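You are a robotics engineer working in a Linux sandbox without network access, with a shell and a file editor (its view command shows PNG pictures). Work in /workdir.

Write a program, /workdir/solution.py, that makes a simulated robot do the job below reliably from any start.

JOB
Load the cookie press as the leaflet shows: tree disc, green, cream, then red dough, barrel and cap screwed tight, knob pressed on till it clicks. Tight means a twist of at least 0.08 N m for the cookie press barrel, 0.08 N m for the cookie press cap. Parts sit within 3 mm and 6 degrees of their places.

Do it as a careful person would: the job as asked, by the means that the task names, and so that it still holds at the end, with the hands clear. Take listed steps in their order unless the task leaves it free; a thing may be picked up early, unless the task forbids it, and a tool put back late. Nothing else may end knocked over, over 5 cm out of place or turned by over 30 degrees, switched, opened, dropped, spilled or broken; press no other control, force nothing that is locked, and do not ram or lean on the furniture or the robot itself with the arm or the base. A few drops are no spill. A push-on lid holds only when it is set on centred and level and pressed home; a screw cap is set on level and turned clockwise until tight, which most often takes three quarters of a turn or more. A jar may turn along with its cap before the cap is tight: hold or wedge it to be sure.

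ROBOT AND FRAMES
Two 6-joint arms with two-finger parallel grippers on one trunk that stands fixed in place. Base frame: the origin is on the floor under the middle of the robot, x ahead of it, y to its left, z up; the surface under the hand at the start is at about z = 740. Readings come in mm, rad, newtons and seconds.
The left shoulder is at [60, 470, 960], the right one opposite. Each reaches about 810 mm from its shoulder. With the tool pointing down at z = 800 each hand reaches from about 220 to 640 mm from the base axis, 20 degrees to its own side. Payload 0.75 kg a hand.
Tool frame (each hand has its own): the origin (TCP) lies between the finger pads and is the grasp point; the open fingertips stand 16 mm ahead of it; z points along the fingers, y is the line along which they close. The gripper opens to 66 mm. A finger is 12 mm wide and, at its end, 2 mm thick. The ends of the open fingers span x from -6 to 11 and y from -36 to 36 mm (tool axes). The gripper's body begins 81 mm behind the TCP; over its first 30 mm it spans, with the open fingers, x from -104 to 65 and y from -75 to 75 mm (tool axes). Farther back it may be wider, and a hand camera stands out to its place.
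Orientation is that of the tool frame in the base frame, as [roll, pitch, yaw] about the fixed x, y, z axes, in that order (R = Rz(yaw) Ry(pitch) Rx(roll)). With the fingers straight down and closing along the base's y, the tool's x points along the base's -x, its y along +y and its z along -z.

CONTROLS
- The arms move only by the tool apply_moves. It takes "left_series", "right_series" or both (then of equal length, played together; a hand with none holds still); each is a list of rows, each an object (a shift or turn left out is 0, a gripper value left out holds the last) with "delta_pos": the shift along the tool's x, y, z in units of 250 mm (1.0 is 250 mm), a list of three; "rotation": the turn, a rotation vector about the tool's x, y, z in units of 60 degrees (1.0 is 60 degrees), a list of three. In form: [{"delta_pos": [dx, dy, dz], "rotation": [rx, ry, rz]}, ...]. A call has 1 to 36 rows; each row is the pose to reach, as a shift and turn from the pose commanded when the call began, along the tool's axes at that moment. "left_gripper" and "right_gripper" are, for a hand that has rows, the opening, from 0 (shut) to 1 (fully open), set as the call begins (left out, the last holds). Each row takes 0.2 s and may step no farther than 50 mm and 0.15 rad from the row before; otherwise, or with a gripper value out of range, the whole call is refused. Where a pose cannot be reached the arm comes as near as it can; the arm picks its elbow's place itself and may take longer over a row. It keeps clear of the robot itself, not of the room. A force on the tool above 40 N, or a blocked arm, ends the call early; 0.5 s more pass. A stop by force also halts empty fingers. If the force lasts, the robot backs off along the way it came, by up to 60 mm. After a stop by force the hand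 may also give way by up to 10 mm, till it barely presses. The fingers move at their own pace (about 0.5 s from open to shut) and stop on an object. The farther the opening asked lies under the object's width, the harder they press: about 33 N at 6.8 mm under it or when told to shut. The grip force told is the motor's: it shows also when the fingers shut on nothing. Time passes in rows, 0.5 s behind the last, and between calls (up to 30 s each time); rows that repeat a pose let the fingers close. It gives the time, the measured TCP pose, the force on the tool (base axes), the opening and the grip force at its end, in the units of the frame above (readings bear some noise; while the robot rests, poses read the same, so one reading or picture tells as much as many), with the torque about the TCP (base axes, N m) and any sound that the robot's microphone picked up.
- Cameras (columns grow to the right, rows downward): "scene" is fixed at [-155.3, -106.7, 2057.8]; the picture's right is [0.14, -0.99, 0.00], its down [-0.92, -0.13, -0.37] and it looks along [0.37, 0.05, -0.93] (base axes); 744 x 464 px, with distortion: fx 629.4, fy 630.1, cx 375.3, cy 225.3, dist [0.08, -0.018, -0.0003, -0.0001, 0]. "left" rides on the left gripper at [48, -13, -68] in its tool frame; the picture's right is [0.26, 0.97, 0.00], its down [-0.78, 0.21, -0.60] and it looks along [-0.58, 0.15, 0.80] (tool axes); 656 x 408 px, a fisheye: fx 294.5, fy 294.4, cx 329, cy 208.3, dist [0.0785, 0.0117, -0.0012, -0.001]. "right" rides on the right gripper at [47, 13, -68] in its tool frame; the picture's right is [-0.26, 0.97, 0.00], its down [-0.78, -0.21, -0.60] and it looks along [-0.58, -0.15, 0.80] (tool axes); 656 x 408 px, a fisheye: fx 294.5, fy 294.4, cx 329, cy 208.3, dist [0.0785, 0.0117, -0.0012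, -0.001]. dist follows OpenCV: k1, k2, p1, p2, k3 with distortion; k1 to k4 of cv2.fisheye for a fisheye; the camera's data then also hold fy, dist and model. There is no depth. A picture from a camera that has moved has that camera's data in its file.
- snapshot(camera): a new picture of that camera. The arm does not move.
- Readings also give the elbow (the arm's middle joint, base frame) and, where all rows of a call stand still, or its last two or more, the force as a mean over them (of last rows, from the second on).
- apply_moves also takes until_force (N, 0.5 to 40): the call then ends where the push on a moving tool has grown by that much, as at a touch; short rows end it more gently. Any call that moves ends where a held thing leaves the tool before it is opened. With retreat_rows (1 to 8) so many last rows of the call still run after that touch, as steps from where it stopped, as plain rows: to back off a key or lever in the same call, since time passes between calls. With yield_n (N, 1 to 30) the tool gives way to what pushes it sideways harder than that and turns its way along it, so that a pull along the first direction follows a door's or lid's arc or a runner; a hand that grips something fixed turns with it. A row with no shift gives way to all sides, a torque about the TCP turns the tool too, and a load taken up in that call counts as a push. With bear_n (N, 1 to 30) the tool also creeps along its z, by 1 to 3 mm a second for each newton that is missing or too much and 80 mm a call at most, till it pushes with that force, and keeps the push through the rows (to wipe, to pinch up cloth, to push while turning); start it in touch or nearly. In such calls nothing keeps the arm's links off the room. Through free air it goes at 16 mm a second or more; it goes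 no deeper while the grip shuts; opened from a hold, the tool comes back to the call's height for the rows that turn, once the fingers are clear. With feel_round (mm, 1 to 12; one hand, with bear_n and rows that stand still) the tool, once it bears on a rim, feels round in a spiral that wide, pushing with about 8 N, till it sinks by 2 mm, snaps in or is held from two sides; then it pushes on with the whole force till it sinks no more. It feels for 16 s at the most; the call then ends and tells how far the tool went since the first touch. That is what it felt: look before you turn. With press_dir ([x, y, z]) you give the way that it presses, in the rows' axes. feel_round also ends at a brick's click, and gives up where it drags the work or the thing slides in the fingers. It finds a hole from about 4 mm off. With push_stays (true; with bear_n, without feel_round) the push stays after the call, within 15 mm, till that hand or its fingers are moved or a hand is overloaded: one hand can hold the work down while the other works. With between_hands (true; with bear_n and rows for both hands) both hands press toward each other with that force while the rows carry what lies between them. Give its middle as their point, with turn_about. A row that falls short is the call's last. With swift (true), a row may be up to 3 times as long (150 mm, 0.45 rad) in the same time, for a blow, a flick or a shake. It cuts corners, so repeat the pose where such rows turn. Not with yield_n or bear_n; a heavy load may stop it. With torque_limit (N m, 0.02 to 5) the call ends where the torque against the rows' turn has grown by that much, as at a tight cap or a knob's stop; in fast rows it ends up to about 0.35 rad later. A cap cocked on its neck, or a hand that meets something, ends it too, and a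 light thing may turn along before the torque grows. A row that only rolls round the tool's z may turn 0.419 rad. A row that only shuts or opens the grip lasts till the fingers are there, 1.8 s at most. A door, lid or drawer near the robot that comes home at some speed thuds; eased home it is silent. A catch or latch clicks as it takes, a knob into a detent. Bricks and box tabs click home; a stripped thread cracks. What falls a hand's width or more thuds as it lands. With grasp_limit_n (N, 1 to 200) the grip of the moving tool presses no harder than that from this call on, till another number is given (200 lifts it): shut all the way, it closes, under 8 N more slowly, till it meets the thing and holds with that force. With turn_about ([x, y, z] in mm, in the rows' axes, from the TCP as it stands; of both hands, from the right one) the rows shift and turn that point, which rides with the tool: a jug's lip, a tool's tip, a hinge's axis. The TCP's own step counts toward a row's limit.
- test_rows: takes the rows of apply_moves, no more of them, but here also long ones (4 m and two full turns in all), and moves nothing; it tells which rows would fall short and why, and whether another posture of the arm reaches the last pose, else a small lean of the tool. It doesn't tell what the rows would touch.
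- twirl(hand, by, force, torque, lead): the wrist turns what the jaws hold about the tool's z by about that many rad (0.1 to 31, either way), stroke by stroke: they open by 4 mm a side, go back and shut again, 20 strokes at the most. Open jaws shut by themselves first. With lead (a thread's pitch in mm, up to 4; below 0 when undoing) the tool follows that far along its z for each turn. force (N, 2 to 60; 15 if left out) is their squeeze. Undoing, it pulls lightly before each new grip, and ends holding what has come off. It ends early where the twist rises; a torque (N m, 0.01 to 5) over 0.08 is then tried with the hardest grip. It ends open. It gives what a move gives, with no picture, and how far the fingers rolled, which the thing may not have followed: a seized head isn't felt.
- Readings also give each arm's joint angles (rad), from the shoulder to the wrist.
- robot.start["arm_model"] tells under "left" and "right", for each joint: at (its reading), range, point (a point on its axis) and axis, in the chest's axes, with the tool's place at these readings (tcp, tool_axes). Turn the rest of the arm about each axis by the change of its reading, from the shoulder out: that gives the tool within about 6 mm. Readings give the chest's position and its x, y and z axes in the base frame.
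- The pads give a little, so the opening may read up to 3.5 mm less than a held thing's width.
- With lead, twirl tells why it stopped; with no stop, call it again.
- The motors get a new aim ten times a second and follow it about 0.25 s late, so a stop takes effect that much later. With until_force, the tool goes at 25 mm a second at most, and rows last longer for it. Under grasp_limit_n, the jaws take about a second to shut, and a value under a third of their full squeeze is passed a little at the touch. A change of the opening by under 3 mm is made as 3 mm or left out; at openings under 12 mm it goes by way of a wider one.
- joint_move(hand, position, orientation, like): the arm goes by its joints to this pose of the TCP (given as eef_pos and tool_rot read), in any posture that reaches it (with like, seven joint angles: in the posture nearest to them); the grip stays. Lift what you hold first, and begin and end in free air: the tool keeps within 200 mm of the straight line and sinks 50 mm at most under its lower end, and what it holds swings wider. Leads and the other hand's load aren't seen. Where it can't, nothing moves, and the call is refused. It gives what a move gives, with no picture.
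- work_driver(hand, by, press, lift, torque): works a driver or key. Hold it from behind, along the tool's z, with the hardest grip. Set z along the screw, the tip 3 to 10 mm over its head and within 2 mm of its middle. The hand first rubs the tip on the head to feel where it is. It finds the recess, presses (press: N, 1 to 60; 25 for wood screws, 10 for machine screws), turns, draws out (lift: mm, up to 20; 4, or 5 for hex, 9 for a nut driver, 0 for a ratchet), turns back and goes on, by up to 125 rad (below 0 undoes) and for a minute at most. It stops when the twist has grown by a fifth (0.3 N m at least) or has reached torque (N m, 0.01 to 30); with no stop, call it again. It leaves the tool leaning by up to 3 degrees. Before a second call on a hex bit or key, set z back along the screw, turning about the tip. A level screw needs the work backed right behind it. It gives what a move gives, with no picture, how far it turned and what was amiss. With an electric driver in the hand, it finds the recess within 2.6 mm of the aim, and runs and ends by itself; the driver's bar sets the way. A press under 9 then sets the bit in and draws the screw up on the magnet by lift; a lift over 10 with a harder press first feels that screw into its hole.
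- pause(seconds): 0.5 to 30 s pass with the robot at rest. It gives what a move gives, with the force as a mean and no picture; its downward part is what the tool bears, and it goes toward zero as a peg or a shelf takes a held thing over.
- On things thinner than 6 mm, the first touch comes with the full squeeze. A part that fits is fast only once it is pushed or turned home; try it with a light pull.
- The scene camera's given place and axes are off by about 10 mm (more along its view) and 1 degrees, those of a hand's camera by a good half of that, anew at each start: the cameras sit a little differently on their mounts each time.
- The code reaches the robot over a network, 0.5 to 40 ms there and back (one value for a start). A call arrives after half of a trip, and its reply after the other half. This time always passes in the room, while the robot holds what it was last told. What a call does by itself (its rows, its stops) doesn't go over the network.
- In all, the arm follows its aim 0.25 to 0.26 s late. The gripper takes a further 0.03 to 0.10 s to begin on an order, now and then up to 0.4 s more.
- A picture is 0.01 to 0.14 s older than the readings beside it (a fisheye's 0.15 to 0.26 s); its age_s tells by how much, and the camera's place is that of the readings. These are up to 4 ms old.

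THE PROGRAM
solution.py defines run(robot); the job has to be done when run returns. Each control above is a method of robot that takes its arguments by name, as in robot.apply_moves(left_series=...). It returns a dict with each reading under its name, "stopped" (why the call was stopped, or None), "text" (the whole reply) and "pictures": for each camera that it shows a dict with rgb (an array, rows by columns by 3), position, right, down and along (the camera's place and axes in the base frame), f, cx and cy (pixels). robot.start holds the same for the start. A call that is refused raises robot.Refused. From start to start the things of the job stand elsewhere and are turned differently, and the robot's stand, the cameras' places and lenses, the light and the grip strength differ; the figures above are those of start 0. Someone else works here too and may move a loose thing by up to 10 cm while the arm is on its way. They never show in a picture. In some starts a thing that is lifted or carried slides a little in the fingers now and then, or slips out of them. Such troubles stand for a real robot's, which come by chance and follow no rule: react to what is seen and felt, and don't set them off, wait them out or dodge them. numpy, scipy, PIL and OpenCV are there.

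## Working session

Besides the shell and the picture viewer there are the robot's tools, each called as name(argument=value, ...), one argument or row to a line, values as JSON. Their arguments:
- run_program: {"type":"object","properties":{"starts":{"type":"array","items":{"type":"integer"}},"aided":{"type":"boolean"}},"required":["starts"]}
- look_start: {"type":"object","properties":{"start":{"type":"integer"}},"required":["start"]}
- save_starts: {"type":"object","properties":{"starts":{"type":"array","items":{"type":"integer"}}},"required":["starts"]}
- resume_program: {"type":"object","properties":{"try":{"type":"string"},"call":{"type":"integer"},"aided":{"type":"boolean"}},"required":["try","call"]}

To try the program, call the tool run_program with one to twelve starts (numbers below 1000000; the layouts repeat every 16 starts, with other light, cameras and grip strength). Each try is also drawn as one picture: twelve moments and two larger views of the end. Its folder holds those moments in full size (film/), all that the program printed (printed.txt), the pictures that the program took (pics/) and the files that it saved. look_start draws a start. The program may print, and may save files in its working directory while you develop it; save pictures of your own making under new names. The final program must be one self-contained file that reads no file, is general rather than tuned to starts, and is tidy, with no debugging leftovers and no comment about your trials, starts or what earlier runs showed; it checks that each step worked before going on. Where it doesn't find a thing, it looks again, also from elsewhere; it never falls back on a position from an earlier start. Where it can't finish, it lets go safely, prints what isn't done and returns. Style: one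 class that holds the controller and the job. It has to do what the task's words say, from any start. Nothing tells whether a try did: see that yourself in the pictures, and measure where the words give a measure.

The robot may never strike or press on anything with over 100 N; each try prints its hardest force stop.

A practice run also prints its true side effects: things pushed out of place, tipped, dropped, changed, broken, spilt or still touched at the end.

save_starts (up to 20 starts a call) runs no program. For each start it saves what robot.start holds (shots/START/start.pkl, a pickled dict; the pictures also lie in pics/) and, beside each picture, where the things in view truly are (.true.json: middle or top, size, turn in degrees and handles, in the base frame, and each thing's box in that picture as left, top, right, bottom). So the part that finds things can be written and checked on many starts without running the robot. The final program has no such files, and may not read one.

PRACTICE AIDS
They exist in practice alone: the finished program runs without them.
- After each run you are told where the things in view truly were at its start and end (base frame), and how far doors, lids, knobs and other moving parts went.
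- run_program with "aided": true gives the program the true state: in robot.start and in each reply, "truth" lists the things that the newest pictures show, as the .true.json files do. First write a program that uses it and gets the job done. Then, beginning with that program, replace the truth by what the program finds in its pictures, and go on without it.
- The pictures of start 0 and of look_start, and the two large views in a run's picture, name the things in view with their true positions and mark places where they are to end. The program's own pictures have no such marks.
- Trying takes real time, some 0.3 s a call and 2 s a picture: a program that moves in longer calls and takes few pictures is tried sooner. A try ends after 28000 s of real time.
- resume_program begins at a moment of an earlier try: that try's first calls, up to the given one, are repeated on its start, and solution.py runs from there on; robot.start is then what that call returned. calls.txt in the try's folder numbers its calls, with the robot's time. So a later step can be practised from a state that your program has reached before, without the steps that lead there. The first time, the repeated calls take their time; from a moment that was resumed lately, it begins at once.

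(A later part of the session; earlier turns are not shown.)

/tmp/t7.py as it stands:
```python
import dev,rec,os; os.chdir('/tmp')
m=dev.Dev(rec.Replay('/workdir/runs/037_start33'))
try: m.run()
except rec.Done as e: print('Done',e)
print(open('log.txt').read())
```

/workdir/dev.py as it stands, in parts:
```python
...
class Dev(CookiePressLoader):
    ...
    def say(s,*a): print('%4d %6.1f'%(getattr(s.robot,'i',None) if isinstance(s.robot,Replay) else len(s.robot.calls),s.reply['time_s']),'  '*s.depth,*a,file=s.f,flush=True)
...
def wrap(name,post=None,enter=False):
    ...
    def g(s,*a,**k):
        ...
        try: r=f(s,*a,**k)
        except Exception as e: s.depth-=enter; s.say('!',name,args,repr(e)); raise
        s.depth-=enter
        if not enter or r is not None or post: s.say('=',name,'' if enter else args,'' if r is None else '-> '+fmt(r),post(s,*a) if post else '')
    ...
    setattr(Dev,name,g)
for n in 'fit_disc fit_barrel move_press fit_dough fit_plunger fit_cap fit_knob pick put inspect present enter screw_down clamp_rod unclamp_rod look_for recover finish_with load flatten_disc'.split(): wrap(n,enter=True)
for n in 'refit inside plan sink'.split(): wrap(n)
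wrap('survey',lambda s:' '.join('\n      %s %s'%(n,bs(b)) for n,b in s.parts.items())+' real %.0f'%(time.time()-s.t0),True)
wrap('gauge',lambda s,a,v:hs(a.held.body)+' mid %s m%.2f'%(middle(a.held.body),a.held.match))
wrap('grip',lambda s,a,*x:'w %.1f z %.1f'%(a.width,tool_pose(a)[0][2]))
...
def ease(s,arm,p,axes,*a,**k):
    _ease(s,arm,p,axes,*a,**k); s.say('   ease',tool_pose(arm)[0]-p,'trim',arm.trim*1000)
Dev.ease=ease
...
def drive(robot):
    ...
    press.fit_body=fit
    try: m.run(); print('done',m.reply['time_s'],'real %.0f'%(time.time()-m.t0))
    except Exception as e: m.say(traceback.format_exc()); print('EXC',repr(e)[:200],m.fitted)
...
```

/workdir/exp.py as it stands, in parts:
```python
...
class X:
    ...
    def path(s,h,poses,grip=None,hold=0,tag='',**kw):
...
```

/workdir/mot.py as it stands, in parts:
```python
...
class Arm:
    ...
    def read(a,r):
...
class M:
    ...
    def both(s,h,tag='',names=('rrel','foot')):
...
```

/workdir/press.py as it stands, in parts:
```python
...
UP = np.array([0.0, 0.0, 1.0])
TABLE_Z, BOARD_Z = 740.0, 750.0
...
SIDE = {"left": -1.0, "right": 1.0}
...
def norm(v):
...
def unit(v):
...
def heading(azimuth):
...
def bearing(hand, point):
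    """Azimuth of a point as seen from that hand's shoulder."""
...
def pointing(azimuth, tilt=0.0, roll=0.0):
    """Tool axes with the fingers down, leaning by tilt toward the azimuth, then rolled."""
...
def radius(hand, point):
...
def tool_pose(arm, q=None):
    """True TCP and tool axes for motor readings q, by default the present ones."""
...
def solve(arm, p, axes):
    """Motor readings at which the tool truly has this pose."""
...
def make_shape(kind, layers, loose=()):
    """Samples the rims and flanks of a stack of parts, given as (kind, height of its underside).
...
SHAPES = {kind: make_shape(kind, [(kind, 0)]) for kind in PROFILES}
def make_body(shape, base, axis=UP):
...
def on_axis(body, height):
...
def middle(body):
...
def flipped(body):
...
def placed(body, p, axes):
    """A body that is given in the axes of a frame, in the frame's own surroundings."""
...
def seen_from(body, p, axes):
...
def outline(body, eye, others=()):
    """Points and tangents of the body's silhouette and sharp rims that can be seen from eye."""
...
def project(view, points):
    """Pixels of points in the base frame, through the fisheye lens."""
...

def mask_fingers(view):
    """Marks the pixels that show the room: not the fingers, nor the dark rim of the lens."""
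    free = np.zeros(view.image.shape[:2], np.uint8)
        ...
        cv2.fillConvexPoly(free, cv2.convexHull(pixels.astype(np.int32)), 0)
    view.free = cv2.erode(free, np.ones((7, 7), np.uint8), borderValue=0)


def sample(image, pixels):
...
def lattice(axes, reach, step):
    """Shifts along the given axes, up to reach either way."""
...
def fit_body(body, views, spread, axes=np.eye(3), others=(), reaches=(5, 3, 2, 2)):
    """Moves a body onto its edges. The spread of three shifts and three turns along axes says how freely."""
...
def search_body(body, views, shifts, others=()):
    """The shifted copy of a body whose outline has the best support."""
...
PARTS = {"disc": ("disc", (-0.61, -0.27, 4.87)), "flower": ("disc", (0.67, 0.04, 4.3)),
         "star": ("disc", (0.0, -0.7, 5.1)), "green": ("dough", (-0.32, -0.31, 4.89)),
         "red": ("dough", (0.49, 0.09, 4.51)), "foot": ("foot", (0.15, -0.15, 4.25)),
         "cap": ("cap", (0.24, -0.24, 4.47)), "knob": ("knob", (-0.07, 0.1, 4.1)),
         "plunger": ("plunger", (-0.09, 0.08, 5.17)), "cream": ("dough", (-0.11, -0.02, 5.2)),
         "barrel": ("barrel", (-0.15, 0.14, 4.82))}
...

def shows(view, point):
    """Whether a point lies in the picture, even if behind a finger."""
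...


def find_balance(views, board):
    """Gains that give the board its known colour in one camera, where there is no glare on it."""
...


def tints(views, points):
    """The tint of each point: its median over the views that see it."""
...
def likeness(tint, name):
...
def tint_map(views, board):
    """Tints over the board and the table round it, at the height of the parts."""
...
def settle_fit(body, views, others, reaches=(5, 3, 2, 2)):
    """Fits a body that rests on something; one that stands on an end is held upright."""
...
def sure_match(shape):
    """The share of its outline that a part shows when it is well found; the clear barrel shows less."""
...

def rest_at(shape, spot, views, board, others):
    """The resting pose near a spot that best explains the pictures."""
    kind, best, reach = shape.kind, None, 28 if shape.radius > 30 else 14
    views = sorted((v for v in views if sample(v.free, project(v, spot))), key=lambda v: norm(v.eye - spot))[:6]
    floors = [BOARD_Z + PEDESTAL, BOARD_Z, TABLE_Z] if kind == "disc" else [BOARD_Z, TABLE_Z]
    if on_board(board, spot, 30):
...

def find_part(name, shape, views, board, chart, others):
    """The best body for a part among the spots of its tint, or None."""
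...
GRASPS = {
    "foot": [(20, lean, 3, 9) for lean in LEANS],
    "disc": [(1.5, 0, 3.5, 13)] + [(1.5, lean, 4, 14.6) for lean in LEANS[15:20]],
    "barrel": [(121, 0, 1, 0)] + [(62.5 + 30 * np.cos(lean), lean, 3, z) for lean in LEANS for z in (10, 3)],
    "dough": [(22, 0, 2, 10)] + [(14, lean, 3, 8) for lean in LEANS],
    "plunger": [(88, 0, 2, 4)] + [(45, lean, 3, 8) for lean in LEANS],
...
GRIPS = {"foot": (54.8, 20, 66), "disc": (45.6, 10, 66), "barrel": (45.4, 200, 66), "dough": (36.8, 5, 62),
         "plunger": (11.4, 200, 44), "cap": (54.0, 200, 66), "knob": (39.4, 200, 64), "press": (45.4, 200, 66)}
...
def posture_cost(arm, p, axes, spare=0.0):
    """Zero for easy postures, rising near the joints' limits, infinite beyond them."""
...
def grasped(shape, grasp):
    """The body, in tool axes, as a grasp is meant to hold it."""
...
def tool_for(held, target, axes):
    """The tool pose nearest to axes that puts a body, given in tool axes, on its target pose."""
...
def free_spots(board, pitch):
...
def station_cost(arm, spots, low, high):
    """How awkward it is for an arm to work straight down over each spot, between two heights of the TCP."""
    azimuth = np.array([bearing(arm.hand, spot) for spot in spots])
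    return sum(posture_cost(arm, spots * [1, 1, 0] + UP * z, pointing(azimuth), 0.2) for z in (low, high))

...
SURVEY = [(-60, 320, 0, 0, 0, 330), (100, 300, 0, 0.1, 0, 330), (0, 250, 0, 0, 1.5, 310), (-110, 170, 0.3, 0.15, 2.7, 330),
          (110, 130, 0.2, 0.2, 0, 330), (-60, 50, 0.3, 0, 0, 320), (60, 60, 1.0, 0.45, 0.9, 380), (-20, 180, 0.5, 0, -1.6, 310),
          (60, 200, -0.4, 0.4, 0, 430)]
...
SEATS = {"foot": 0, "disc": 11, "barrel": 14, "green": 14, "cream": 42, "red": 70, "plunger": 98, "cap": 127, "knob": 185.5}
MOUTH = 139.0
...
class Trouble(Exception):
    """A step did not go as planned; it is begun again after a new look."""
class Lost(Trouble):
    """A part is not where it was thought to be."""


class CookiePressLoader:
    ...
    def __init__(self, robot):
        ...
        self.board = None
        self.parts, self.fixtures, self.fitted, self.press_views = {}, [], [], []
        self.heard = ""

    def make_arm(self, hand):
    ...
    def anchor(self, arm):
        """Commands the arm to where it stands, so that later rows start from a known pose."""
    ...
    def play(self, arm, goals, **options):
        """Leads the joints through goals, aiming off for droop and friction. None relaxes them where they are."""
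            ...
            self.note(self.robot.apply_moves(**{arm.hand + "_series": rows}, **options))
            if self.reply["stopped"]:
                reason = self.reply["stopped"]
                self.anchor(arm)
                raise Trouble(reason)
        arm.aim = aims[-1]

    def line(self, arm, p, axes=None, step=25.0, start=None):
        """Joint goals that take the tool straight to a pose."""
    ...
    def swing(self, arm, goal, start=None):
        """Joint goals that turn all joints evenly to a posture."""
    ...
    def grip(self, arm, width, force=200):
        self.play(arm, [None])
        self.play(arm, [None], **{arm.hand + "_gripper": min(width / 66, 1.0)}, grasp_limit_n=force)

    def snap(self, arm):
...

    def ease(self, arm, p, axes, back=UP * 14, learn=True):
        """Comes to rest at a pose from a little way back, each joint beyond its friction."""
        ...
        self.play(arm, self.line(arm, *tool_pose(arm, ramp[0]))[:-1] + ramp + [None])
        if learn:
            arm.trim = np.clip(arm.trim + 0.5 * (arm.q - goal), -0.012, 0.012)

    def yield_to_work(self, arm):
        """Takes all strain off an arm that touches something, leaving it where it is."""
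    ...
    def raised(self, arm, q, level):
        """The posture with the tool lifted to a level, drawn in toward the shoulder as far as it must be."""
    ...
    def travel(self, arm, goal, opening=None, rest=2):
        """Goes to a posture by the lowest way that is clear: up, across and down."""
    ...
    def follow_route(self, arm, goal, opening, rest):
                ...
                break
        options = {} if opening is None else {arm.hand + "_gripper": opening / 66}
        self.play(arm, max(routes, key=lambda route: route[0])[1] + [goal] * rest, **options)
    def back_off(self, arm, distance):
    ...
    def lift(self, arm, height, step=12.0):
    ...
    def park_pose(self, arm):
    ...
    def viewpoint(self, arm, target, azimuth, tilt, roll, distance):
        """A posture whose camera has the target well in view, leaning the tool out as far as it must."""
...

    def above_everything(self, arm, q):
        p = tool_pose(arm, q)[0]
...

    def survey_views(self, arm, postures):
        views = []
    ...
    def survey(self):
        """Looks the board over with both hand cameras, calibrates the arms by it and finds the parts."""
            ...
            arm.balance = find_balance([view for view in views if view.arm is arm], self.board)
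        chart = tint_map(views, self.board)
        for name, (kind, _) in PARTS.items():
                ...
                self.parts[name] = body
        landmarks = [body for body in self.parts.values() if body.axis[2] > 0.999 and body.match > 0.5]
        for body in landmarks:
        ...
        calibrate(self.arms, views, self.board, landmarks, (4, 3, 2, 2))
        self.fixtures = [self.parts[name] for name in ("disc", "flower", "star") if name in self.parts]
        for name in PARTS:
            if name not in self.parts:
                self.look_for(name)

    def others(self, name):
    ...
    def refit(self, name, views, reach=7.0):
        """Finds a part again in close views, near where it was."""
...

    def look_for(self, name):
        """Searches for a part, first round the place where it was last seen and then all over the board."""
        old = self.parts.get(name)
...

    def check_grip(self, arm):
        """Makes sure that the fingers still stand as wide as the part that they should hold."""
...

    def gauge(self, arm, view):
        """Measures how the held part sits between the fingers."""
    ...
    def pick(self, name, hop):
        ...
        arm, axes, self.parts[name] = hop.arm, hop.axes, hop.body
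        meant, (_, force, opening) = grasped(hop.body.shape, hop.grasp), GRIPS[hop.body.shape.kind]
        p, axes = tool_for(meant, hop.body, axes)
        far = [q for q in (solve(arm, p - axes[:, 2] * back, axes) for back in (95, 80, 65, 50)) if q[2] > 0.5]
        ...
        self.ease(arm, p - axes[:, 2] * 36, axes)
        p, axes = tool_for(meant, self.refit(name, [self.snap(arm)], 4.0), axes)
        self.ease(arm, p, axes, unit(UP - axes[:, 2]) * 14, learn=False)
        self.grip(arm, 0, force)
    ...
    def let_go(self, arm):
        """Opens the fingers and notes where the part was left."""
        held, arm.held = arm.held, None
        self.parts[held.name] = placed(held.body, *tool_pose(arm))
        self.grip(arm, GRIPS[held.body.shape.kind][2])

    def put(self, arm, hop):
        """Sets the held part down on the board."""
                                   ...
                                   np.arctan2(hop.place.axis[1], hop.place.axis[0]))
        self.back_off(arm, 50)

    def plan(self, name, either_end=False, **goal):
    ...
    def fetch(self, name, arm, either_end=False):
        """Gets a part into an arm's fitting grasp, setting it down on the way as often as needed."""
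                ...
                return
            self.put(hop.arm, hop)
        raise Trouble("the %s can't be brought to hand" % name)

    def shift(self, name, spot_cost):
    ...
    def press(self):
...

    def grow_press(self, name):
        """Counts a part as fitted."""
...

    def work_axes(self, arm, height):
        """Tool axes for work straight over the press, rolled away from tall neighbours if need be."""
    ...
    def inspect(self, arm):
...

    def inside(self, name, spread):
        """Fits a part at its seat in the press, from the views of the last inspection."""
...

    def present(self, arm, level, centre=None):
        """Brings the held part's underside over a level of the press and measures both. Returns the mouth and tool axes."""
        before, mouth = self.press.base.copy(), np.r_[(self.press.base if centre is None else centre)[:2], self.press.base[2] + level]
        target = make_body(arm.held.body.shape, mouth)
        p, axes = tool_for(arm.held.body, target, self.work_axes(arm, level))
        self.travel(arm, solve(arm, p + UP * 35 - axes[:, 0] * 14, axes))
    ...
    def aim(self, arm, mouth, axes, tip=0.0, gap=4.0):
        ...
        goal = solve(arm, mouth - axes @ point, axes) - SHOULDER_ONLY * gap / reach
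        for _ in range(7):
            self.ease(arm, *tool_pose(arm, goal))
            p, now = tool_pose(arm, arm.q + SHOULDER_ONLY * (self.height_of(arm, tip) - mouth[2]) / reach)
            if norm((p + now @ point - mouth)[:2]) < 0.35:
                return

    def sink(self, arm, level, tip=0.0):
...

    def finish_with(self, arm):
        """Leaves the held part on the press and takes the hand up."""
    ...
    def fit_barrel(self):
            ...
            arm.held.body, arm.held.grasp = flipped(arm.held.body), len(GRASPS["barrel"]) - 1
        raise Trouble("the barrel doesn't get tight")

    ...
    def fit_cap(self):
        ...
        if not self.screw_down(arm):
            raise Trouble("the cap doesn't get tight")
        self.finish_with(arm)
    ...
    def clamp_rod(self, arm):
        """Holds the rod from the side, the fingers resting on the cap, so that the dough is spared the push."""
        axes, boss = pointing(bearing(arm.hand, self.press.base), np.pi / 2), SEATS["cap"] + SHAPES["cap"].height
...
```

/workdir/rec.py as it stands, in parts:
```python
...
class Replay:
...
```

run_program(
  starts=[16],
  aided=true,
)

```text
start 16: the program ran to its end; ended at 9 s after 56 calls; force stops 0; side effects: none; picture: runs/039_start16/film.png
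truly, at the start (base frame, mm): cookie press foot middle [456.0, 66.0, 764.0], turned 44.0 degrees; tree disc middle [284.0, 237.0, 761.0], turned -50.0 degrees; chilled green dough middle [286.0, -287.0, 764.0], turned 69.0 degrees; chilled cream dough middle [223.0, -379.0, 764.0], turned 76.0 degrees; chilled red dough middle [367.0, -135.0, 764.0], turned -33.0 degrees; cookie press plunger middle [502.0, -222.0, 800.0], turned -163.0 degrees; cookie press barrel middle [499.0, 208.0, 772.0], turned 123.0 degrees; cookie press cap middle [447.0, -356.0, 763.0], turned 107.0 degrees; cookie press knob middle [405.0, 321.0, 764.0], turned -21.0 degrees; flower disc middle [285.0, 152.0, 761.0], turned -50.0 degrees; blue work board middle [356.0, -7.0, 750.0], turned -90.0 degrees; star disc middle [283.0, 322.0, 761.0], turned -50.0 degrees; cookie press leaflet middle [685.0, 18.0, 873.0], turned -89.0 degrees
truly, at the end (base frame, mm): cookie press foot middle [456.0, 66.0, 764.0], turned 44.0 degrees; tree disc middle [284.0, 237.0, 761.0], turned -50.0 degrees; chilled green dough middle [286.0, -287.0, 764.0], turned 69.0 degrees; chilled cream dough middle [223.0, -379.0, 764.0], turned 76.0 degrees; chilled red dough middle [367.0, -135.0, 764.0], turned -33.0 degrees; cookie press plunger middle [502.0, -222.0, 800.0], turned -163.0 degrees; cookie press barrel middle [499.0, 208.0, 772.0], turned 123.0 degrees; cookie press cap middle [447.0, -356.0, 763.0], turned 107.0 degrees; cookie press knob middle [405.0, 321.0, 764.0], turned -21.0 degrees; star disc middle [283.0, 322.0, 761.0], turned -50.0 degrees; flower disc middle [285.0, 152.0, 761.0], turned -50.0 degrees
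```

```bash
cd /workdir; head -3 runs/039_start16/probe.txt; python3 - <<'E'
import re
for l in open('/workdir/runs/039_start16/probe.txt'):
    m=re.search(r'rows? (\d+)',l); print(' '.join(l.split()[:4]), 310-10*int(m.group(1)) if m else '-', 'B' if 'body' in l else '', end=' | ')
E
```

```text
left 0 760 0 left hand would fall short: row 8, 9, 10, 11, 12, 13, 14, 15, 16, 17, 18 (row 8: the arm would meet the robot's body; short by 6.0 mm and 0.0 rad; no clear posture reaches the last pose from here)
left 0 760 1.57 left hand would fall short: row 7, 8, 9, 10, 11, 12, 13, 14, 15, 16, 17, 18 (row 7: the arm would meet the robot's body; short by 13.0 mm and 0.0 rad; no clear posture reaches the last pose from here)
left 0 760 -1.57 left hand would fall short: row 6, 7, 8, 9, 10, 11, 12, 13, 14, 15, 16, 17, 18 (row 6: the arm would meet the robot's body; short by 4.0 mm and 0.0 rad; no clear posture reaches the last pose from here)
left 0 760 0 230 B | left 0 760 1.57 240 B | left 0 760 -1.57 250 B | left 0 760 2.9 210 B | left 0 830 0 180 B | left 0 830 1.57 210 B | left 0 830 -1.57 210 B | left 0 830 2.9 190 B | left 0 900 0 -  | left 0 900 1.57 -  | left 0 900 -1.57 -  | left 0 900 2.9 -  | left 0 1000 0 -  | left 0 1000 1.57 -  | left 0 1000 -1.57 -  | left 0 1000 2.9 -  | left 140 760 0 230 B | left 140 760 1.57 240 B | left 140 760 -1.57 250 B | left 140 760 2.9 210 B | left 140 830 0 180 B | left 140 830 1.57 210 B | left 140 830 -1.57 210 B | left 140 830 2.9 190 B | left 140 900 0 -  | left 140 900 1.57 -  | left 140 900 -1.57 -  | left 140 900 2.9 -  | left 140 1000 0 -  | left 140 1000 1.57 -  | left 140 1000 -1.57 -  | left 140 1000 2.9 -  | left 280 760 0 230 B | left 280 760 1.57 240 B | left 280 760 -1.57 250 B | left 280 760 2.9 210 B | left 280 830 0 180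 B | left 280 830 1.57 210 B | left 280 830 -1.57 210 B | left 280 830 2.9 190 B | left 280 900 0 -  | left 280 900 1.57 -  | left 280 900 -1.57 -  | left 280 900 2.9 -  | left 280 1000 0 -  | left 280 1000 1.57 -  | left 280 1000 -1.57 -  | left 280 1000 2.9 -  | right 140 760 0 230 B | right 140 760 1.57 250 B | right 140 760 -1.57 240 B | right 140 760 2.9 300  | 
```

```bash
cd /workdir; python3 - <<'E'
s=open('src/60_motion.py').read()
s=s.replace('''            if self.reply["stopped"]:
                reason = self.reply["stopped"]
                self.anchor(arm)
                raise Trouble(reason)
''','''            if self.reply["stopped"] or "hand out of reach" in self.reply["text"]:
                reason = self.reply["stopped"] or "a move fell short"
                self.anchor(arm)
                raise Trouble(reason)
''')
s=s.replace("back=UP * 14, learn=True)","back=UP * 14, learn=0.5)").replace('''        if learn:
            arm.trim = np.clip(arm.trim + 0.5 * (arm.q - goal), -0.012, 0.012)
''','''        arm.trim = np.clip(arm.trim + learn * (arm.q - goal), -0.015, 0.015)
''')
s=s.replace('''    """A part is not where it was thought to be."""
''','''    """A part on the board is not where it was thought to be."""

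    def __init__(self, name):
        super().__init__("the %s is not where it was" % name)
        self.name = name
''')
s=s.replace("options = {} if opening is None else","options = {} if opening is None or arm.held else")
open('src/60_motion.py','w').write(s)

s=open('src/30_camera.py').read()
s=s.replace('''def mask_fingers(view):
    """Marks the pixels that show the room: not the fingers, nor the dark rim of the lens."""''','''def mask_fingers(view, held=None):
    """Marks the pixels that show the room: not the fingers, a body given in tool axes, or the lens's dark rim."""''')
s=s.replace('''    view.free = cv2.erode(''','''    if held is not None:
        pixels = project(view, outline(placed(held, p, axes), view.eye)[0])
        cv2.fillConvexPoly(free, cv2.convexHull(pixels.astype(np.int32)), 0)
    view.free = cv2.erode(''')
open('src/30_camera.py','w').write(s)

s=open('src/50_plan.py').read()
s=s.replace('''    return sum(posture_cost(arm, spots * [1, 1, 0] + UP * z, pointing(azimuth), 0.2) for z in (low, high))''','''    cost = sum(posture_cost(arm, spots * [1, 1, 0] + UP * z, pointing(azimuth), 0.2) for z in (low, high))
    return np.where(spots[:, 0] > 285, cost, np.inf)''')
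open('src/50_plan.py','w').write(s)

s=open('src/40_find.py').read()
s=s.replace('''    views = sorted((v for v in views if sample(v.free, project(v, spot))), key=lambda v: norm(v.eye - spot))[:6]
''','''    views = nearest_views(views, spot)
''').replace('''def rest_at(''','''def nearest_views(views, spot):
    return sorted(views, key=lambda view: norm(view.eye - spot) + 1000 * (sample(view.free, project(view, spot)) == 0))[:6]


def rest_at(''')
a=s.index('def shows('); b=s.index('def find_balance'); s=s[:a]+s[b:]
open('src/40_find.py','w').write(s)

s=open('src/65_survey.py').read()
a=s.index('    def above_everything('); b=s.index('    def survey_views(')
s=s[:a]+'''    def viewpoints(self, arm, wishes):
        """Postures for those of the wished views that keep the hand well above everything."""
        top = max([865.0] + [on_axis(body, body.shape.height)[2] for body in self.parts.values()])
        extra = top - 865 + (arm.held.body.shape.height if arm.held else 0)
        postures = [self.viewpoint(arm, *wish[:-1], wish[-1] + extra) for wish in wishes]
        poses = [(q, tool_pose(arm, q)[0]) for q in postures if q is not None]
        return [q for q, p in poses if p[2] > 925 + extra and p[0] < self.board[0] + 65 + (p[2] - TABLE_Z) * 0.72]

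    def board_postures(self, arm, shift=(0, 0)):
        s = SIDE[arm.hand]
        return self.viewpoints(arm, [(np.r_[self.board[:2] + shift + [ahead, -s * aside], BOARD_Z], s * azimuth, tilt, s * roll, distance)
                                     for ahead, aside, azimuth, tilt, roll, distance in SURVEY])

'''+s[b:]
a=s.index('        chart = tint_map(views, self.board)'); b=s.index('        landmarks =')
s=s[:a]+'''        missing = self.locate(PARTS, views)
'''+s[b:]
s=s.replace('''        self.fixtures = [self.parts[name] for name in ("disc", "flower", "star") if name in self.parts]
        for name in PARTS:
            if name not in self.parts:
                self.look_for(name)
''','''        if missing:
            self.look_round()
        self.pedestals = [self.parts[name] for name in ("disc", "flower", "star") if name in self.parts]

    def locate(self, names, views):
        """Confirms the named parts where they were, or else searches the views for them. Returns those not surely found."""
        chart, unsure = tint_map(views, self.board), []
        for name in names:
            old = self.parts.pop(name, None)
            if old:
                body = settle_fit(old, nearest_views(views, middle(old)), self.others(name))
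                if body.match > sure_match(old.shape) and body.base[2] < BOARD_Z + old.shape.height + 15:
                    self.parts[name] = body
                    continue
            unsure.append((name, old))
        for name, old in unsure:
            shape = old.shape if old else SHAPES[PARTS[name][0]]
            self.parts[name] = find_part(name, shape, views, self.board, chart, self.others(name)) or old
            if self.parts[name] is None:
                del self.parts[name]
            elif self.parts[name] is old:
                old.match = 0.0
        return [name for name, _ in unsure if name not in self.parts or self.parts[name].match < sure_match(self.parts[name].shape)]

    def views_from(self, arm, postures):
        views = []
        for i, q in enumerate(postures):
            self.travel(arm, q, 66 if i % 3 == 0 else 14)
            views.append(self.snap(arm))
            mask_fingers(views[-1], arm.held.body if arm.held else None)
        return views

    def look_round(self):
        """Looks for all loose parts again, and once more from elsewhere if one is missing."""
        held, views = [arm.held.name for arm in self.arms if arm.held], []
        names = [name for name in PARTS if name not in held + self.fitted]
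        for shift in ((25, 30), (-70, -40)):
            for arm in self.arms:
                views += self.views_from(arm, self.board_postures(arm, shift))
            names = self.locate(names, views)
            if not names:
                return
        for name in names:
            if name not in self.parts or not self.parts[name].match:
                if name in SEATS:
                    raise Trouble("the %s is nowhere to be seen" % name)

    def look_for(self, name):
        """Searches for a part round the place where it was last seen, and then all over the board."""
        spot = np.r_[middle(self.parts[name])[:2], BOARD_Z]
        arm = min(self.arms, key=lambda arm: radius(arm.hand, spot) + 300 * bool(arm.held))
        azimuth = bearing(arm.hand, spot)
        views = self.views_from(arm, self.viewpoints(arm, [(spot + heading(azimuth + angle) * 50, azimuth, 0.0, roll, 350)
                                                           for angle, roll in ((0, 0), (1.6, 0.7), (3.1, 0), (-1.6, -0.7))]))
        if len(views) < 3 or self.locate([name], views):
            self.look_round()
''')
a=s.index('    def look_for(self, name):\n        """Searches for a part, first'); s=s[:a]
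s=s.replace('fixtures','pedestals')
open('src/65_survey.py','w').write(s)
for f in ('src/60_motion.py','src/70_handle.py','dev.py'):
    s=open(f).read().replace('fixtures','pedestals').replace('learn=False','learn=0'); open(f,'w').write(s)

s=open('src/70_handle.py').read()
a=s.index('    def check_grip('); b=s.index('    def gauge(')
s=s[:a]+'''    def holds(self, arm):
        """Whether the fingers stand as wide as the part that they should hold."""
        kind = arm.held.body.shape.kind
        return -(7.5 if kind == "dough" else 4.5) < arm.width - GRIPS[kind][0] < 2.5

    def check_grip(self, arm):
        if not self.holds(arm):
            raise Trouble("the %s is not in the hand" % arm.held.name)

'''+s[b:]
s=s.replace('''        self.ease(arm, p, axes, unit(UP - axes[:, 2]) * 14, learn=0)
        self.grip(arm, 0, force)
        self.play(arm, [None] * 2)
        body = seen_from(self.parts.pop(name), *tool_pose(arm))
        body.axis = unit(body.axis * [1, 0, 1])
        body.base[1] = 0
        arm.held = Record(name=name, body=body, grasp=hop.grasp)
        self.check_grip(arm)
        self.lift(arm, 30)
''','''        self.close_on(arm, name, self.parts[name], hop.grasp, axes)
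        del self.parts[name]
        self.lift(arm, 30)

    def close_on(self, arm, name, body, grasp, axes):
        p, axes = tool_for(grasped(body.shape, grasp), body, axes)
        self.ease(arm, p, axes, unit(UP - axes[:, 2]) * 14, learn=0)
        self.grip(arm, 0, GRIPS[body.shape.kind][1])
        self.play(arm, [None] * 2)
        body = seen_from(body, *tool_pose(arm))
        body.axis, body.base[1] = unit(body.axis * [1, 0, 1]), 0
        arm.held = Record(name=name, body=body, grasp=grasp)
        self.check_grip(arm)
''').replace('''        meant, (_, force, opening) = grasped(hop.body.shape, hop.grasp), GRIPS[hop.body.shape.kind]
''','''        meant, opening = grasped(hop.body.shape, hop.grasp), GRIPS[hop.body.shape.kind][2]
''').replace('''        p, axes = tool_for(meant, self.refit(name, [self.snap(arm)], 4.0), axes)
        self.close_on(arm, name, self.parts[name],''','''        self.close_on(arm, name, self.refit(name, [self.snap(arm)], 4.0),''')
s=s.replace('''        self.parts[held.name] = placed(held.body, *tool_pose(arm))
''','''        if held.name not in self.fitted:
            self.parts[held.name] = placed(held.body, *tool_pose(arm))
''')
s=s.replace("self.back_off(arm, 50)","self.back_off(arm, 50)")
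open('src/70_handle.py','w').write(s)

s=open('src/75_fit.py').read()
a=s.index('    def grow_press('); b=s.index('    def work_axes(')
s=s[:a]+'''    def set_fitted(self, names):
        """Notes which parts belong to the press."""
        self.fitted = names
        layers = [(PARTS[name][0], SEATS[name]) for name in ["foot"] + names]
        rigid = [layer for layer in layers if layer[0] in ("foot", "barrel", "cap")]
        self.press.shape = make_shape("press" if "barrel" in names else "foot", rigid, [x for x in layers if x not in rigid])
        for name in names:
            self.parts.pop(name, None)

'''+s[b:]
a=s.index('    def inside('); b=s.index('    def present(')
s=s[:a]+'''    def at_seat(self, name):
        """Fits a part at its seat in the press, from the views of the last inspection."""
        kind, seat = PARTS[name][0], on_axis(self.press, SEATS[name])
        below = make_shape("foot", [("foot", 0)], [(PARTS[part][0], SEATS[part]) for part in self.fitted if part != name])
        screens, lean = [make_body(below, self.press.base, self.press.axis)], 0.2 if kind == "disc" else 0.02
        body = search_body(make_body(SHAPES[kind], seat), self.press_views, lattice(np.eye(3), (1.5, 1.5, 8), 0.75), screens)
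        body = fit_body(body, self.press_views, (1, 1, 2, lean, lean, lean), others=screens, reaches=(4, 3, 2))
        body.rise = middle(body)[2] - seat[2] - body.shape.height / 2
        body.tint = likeness(tints(self.press_views, on_axis(body, body.shape.height) + lattice(np.eye(3), (9, 9, 0), 6.0)), name).mean()
        return body

    def seated(self, name):
        body = self.at_seat(name)
        return body.match > 0.25 and abs(body.rise) < 7.5 and body.axis[2] > 0.99

'''+s[b:]
s=s.replace('''        for _ in range(7):
            self.ease(arm, *tool_pose(arm, goal))''','''        for i in range(16):
            self.ease(arm, *tool_pose(arm, goal), learn=max(0.6 - 0.1 * i, 0.25))''').replace('''[:2]) < 0.35:
                return
''','''[:2]) < 0.3 + 0.03 * i:
                return
        raise Trouble("the arm doesn't come to rest over the press")
''')
a=s.index('    def finish_with(')
s=s[:a]+'''    def take_hold(self, arm, name):
        """Grasps a part that sits loosely on the press, unless the hand has it already."""
        if not arm.held:
            self.inspect(arm)
            self.close_on(arm, name, self.at_seat(name), 0, tool_pose(arm)[1])

    def withdraw(self, arm):
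        """Lets go of a fitted part and takes the hand up."""
        if arm.held.name in ("barrel", "cap"):
            self.press.base[:2] = middle(placed(arm.held.body, *tool_pose(arm)))[:2]
        self.let_go(arm)
        self.lift(arm, max(on_axis(self.press, self.press.shape.height)[2] + 40 - tool_pose(arm)[0][2], 25), 20)

    def confirm(self, arm, name):
        self.inspect(arm)
        if not self.seated(name):
            self.set_fitted([part for part in self.fitted if part != name])
            raise Trouble("the %s is not at its seat" % name)

'''
open('src/75_fit.py','w').write(s)
E
cat > src/80_job.py <<'E'
    # ------------------------------------------------------------ the steps

    def offer(self, arm, name, level, either_end=False):
        """Fetches a part and holds it over the press, which is measured first if that is still to do."""
        if not self.press_views:
            self.inspect(arm)
        centre = on_axis(self.at_seat("plunger"), SHAPES["plunger"].height) if level is None else on_axis(self.press, level)
        self.fetch(name, arm, either_end)
        return self.present(arm, centre)

    def fit_disc(self, name):
        arm = self.left
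        if name not in self.fitted:
            self.shift("foot", lambda spots: station_cost(arm, spots, 785, 935))
            self.aim(arm, *self.offer(arm, name, SHAPES["foot"].height + 5), gap=0.0)
            self.set_fitted([name])
            self.withdraw(arm)
        self.confirm(arm, name)

    def fit_barrel(self, name):
        arm = self.left
        for attempt in range(4):
            depth = 0
            if name not in self.fitted:
                self.shift("foot", lambda spots: station_cost(arm, spots, 785, 935))
                mouth, axes = self.offer(arm, name, SHAPES["foot"].height, either_end=attempt == 0)
                self.enter(arm, mouth, axes, 6)
                self.set_fitted(self.fitted + [name])
                self.bear(arm, 6)
                depth = mouth[2] - self.height_of(arm)
            self.take_hold(arm, name)
            if (depth < 12.5 or attempt > 1) and self.screw_down(arm):
                self.withdraw(arm)
                self.press_views = []
                return
            self.yield_to_work(arm)
            self.set_fitted(self.fitted[:-1])
            self.lift(arm, 45, 5)
            arm.held.body, arm.held.grasp, self.press_views = flipped(arm.held.body), len(GRASPS[name]) - 1, []
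            self.put(arm, self.plan(name, fitter=arm))
        raise Trouble("the barrel doesn't get tight")

    def station_for_loading(self, spots):
        """The cost of each spot for work by the right arm, with the left one able to reach the rod."""
        return station_cost(self.right, spots, 890, 1005) + np.where(radius("left", spots) < 755, 0, np.inf)

    def move_press(self):
        """Takes the press to where it can be loaded, after clearing that place."""
        if np.isfinite(self.station_for_loading(self.press.base + lattice(np.eye(3), (15, 15, 0), 15.0))).any() and self.cleared:
            return
        spots = free_spots(self.board, 30.0)
        near = {name: norm(spots[:, :2] - middle(body)[:2]) for name, body in self.parts.items() if name != "foot"}
        cost = self.station_for_loading(spots)
        for name, distance in near.items():
            cost += np.where(distance < 110, 1 if name in SEATS else np.inf, np.maximum(170 - distance, 0) * 0.002)
        station = spots[cost.argmin()]
        for name in near:
            if near[name][cost.argmin()] < 110:
                self.shift(name, lambda spots: station_cost(self.right, spots, 770, 860)
                           + np.where(norm((spots - station)[:, :2]) > 140, 0, np.inf))
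        self.shift("foot", lambda spots: np.where(norm((spots - station)[:, :2]) < 10, 0, np.inf))
        self.cleared, self.press_views = True, []

    def fit_dough(self, name):
        arm = self.right
        if name not in self.fitted:
            self.move_press()
            self.enter(arm, *self.offer(arm, name, MOUTH, either_end=True), 6)
            self.set_fitted(self.fitted + [name])
            self.withdraw(arm)
        self.confirm(arm, name)

    def fit_plunger(self, name):
        arm = self.right
        if name not in self.fitted:
            self.move_press()
            self.enter(arm, *self.offer(arm, name, MOUTH), 6)
            self.set_fitted(self.fitted + [name])
            self.lift(arm, on_axis(self.press, SEATS[name])[2] + 3 - self.height_of(arm), 5)
            self.withdraw(arm)
        self.confirm(arm, name)

    def fit_cap(self, name):
        arm = self.right
        if name not in self.fitted:
            self.move_press()
            top, axes = self.offer(arm, name, None)
            self.enter(arm, top, axes, 6, tip=15)
            self.set_fitted(self.fitted + [name])
            mouth = on_axis(self.press, MOUTH)
            self.play(arm, self.line(arm, tool_for(arm.held.body, make_body(SHAPES[name], mouth + UP * 18), axes)[0], axes, 6))
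            self.enter(arm, mouth, axes, 6)
        self.take_hold(arm, name)
        if not self.screw_down(arm):
            raise Trouble("the cap doesn't get tight")
        self.withdraw(arm)
        self.inspect(arm)
        if not self.seated(name):
            raise Trouble("the cap is not down on the barrel")

    def clamp_rod(self, arm):
        """Holds the rod from the side, the fingers resting on the cap, so that the dough is spared the push."""
        axes, boss = pointing(bearing(arm.hand, self.press.base), np.pi / 2), SEATS["cap"] + SHAPES["cap"].height
        self.play(arm, self.swing(arm, solve(arm, on_axis(self.press, boss + 18) - axes[:, 2] * 110, axes)))
        self.ease(arm, on_axis(self.press, boss - 15) - axes[:, 2] * 85, axes)
        view = self.snap(arm)
        seen = search_body(self.press, [view], lattice(axes, (7, 7, 6), 1.0))
        seen = fit_body(seen, [view], (3, 3, 2, 0.01, 0.01, 0.01), axes)
        p = on_axis(seen, boss + 17) - axes[:, 2] * 6
        self.play(arm, self.line(arm, p - axes[:, 2] * 60, axes), **{arm.hand + "_gripper": 0.6})
        self.ease(arm, p, axes, unit(UP - axes[:, 2]) * 8, learn=0)
        self.grip(arm, 17)
        self.lift(arm, -18, 3)
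        self.play(arm, [arm.goal] * 3, **{arm.hand + "_gripper": 0.0})
        self.play(arm, [arm.goal] * 3)
        if not 7 < arm.width < 14:
            raise Trouble("the rod is not between the fingers")

    def unclamp_rod(self, arm):
        self.play(arm, [arm.goal] * 2, **{arm.hand + "_gripper": 17 / 66})
        self.yield_to_work(arm)
        self.lift(arm, 8, 3)
        self.grip(arm, 40)
        self.back_off(arm, 110)
        self.play(arm, self.swing(arm, self.park_pose(arm)))

    def fit_knob(self, name):
        arm = self.right
        if name not in self.fitted:
            self.move_press()
            top, axes = self.offer(arm, name, None)
            self.enter(arm, top, axes, 6)
            self.set_fitted(self.fitted + [name])
            self.sink(arm, top[2] - 9)
        self.take_hold(arm, name)
        try:
            self.clamp_rod(self.left)
            self.heard = ""
            for force in range(8, 31, 4):
                self.bear(arm, force)
                if "snap" in self.heard:
                    break
            self.yield_to_work(arm)
            self.withdraw(arm)
        finally:
            self.unclamp_rod(self.left)
        if "snap" not in self.heard:
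            raise Trouble("the knob has not clicked")
        self.inspect(arm)
        self.seated(name)

    def recover(self, trouble, name):
        """Gets the hands clear after a trouble and finds out where everything is now."""
        self.press_views, slipped = [], False
        for arm in self.arms:
            if arm.push:
                self.yield_to_work(arm)
            if arm.held and (arm.held.name in self.fitted or not self.holds(arm)):
                slipped = arm.held.name not in self.fitted and norm((tool_pose(arm)[0] - self.press.base)[:2]) < 50 if "foot" in self.parts else False
                self.let_go(arm)
            if tool_pose(arm)[0][2] < 1000:
                self.play(arm, self.line(arm, *tool_pose(arm, self.raised(arm, arm.goal, tool_pose(arm)[0][2] + 60)), step=8))
        if isinstance(trouble, Lost):
            self.look_for(trouble.name)
        elif slipped and name not in self.fitted:
            self.inspect(self.left if name in ("disc", "barrel") else self.right)
            if self.seated(name):
                self.set_fitted(self.fitted + [name])
            self.press_views = []
            self.look_round()
        else:
            self.look_round()
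        for arm in self.arms:
            if arm.held:
                self.put(arm, self.plan(arm.held.name, spot_cost=lambda spots: station_cost(arm, spots, 770, 900)))

    def load(self, name, step):
        """Runs one step, and again after each trouble."""
        trouble = None
        for _ in range(7):
            try:
                if trouble:
                    self.recover(trouble, name)
                return step(name)
            except Trouble as new:
                trouble = new
        raise trouble

    def run(self):
        self.survey()
        for name, step in (("disc", self.fit_disc), ("barrel", self.fit_barrel), ("green", self.fit_dough), ("cream", self.fit_dough),
                           ("red", self.fit_dough), ("plunger", self.fit_plunger), ("cap", self.fit_cap), ("knob", self.fit_knob)):
            self.load(name, step)
        self.travel(self.right, self.park_pose(self.right))

E
python3 - <<'E'
import os; os.chdir('/workdir')
s=open('src/75_fit.py').read()
a=s.index('    def present('); b=s.index('        target = make_body(arm.held.body.shape, mouth)')
s=s[:a]+'''    def present(self, arm, mouth):
        """Brings the held part over a mouth on the press and measures both. Returns the mouth and the tool's axes."""
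        before = self.press.base.copy()
'''+s[b:]
s=s.replace("self.work_axes(arm, level))","self.work_axes(arm, mouth[2] - before[2]))")
open('src/75_fit.py','w').write(s)
s=open('src/60_motion.py').read()
s=s.replace('        self.heard = ""\n','        self.heard, self.cleared = "", False\n')
open('src/60_motion.py','w').write(s)
s=open('src/70_handle.py').read()
s=s.replace('''            self.put(hop.arm, hop)
        raise Trouble("the %s can't be brought to its place" % name)''','''            self.put(hop.arm, hop)
            self.press_views = [] if name == "foot" else self.press_views
        raise Trouble("the %s can't be brought to its place" % name)''')
open('src/70_handle.py','w').write(s)
s=open('dev.py').read()
s=s.replace("finish_with load","look_round take_hold").replace("'refit inside plan sink'","'refit plan sink locate seated'")
s=s.replace("wrap('gauge'","wrap('at_seat',lambda s,n:'rise %.1f tint %.2f'%(s.last.rise,s.last.tint))\nwrap('gauge'").replace("        s.depth-=enter\n        if not enter","        s.depth-=enter; s.last=r\n        if not enter")
s=s.replace("s.say('   ease',tool_pose(arm)[0]-p,'trim',arm.trim*1000)","s.say('   ease',tool_pose(arm)[0]-p)")
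s=s.replace("    try: m.run(); print('done',m.reply['time_s'],'real %.0f'%(time.time()-m.t0))","    try: m.run(); print('done',m.reply['time_s'],'real %.0f'%(time.time()-m.t0)); m.say('DONE')")
open('dev.py','w').write(s)
E
python3 build.py; cat > solution.py <<'E'
import sys; sys.path.insert(0,'/workdir')
import dev
def run(robot): dev.drive(robot)
E
./py /tmp/t7.py | tail -4; python3 -m pyflakes press.py 2>&1 | head
```

```text
1584 lines
  57  110.5  > fit_disc disc
  57  110.5    = plan foot False -> hop(right g20 lean30 -> [340.2 -69.1 750. ] t0.0) 
  57  110.5    > pick foot hop(right g20 lean30 -> [340.2 -69.1 750. ] t0.0)
python3.13: No module named pyflakes
```

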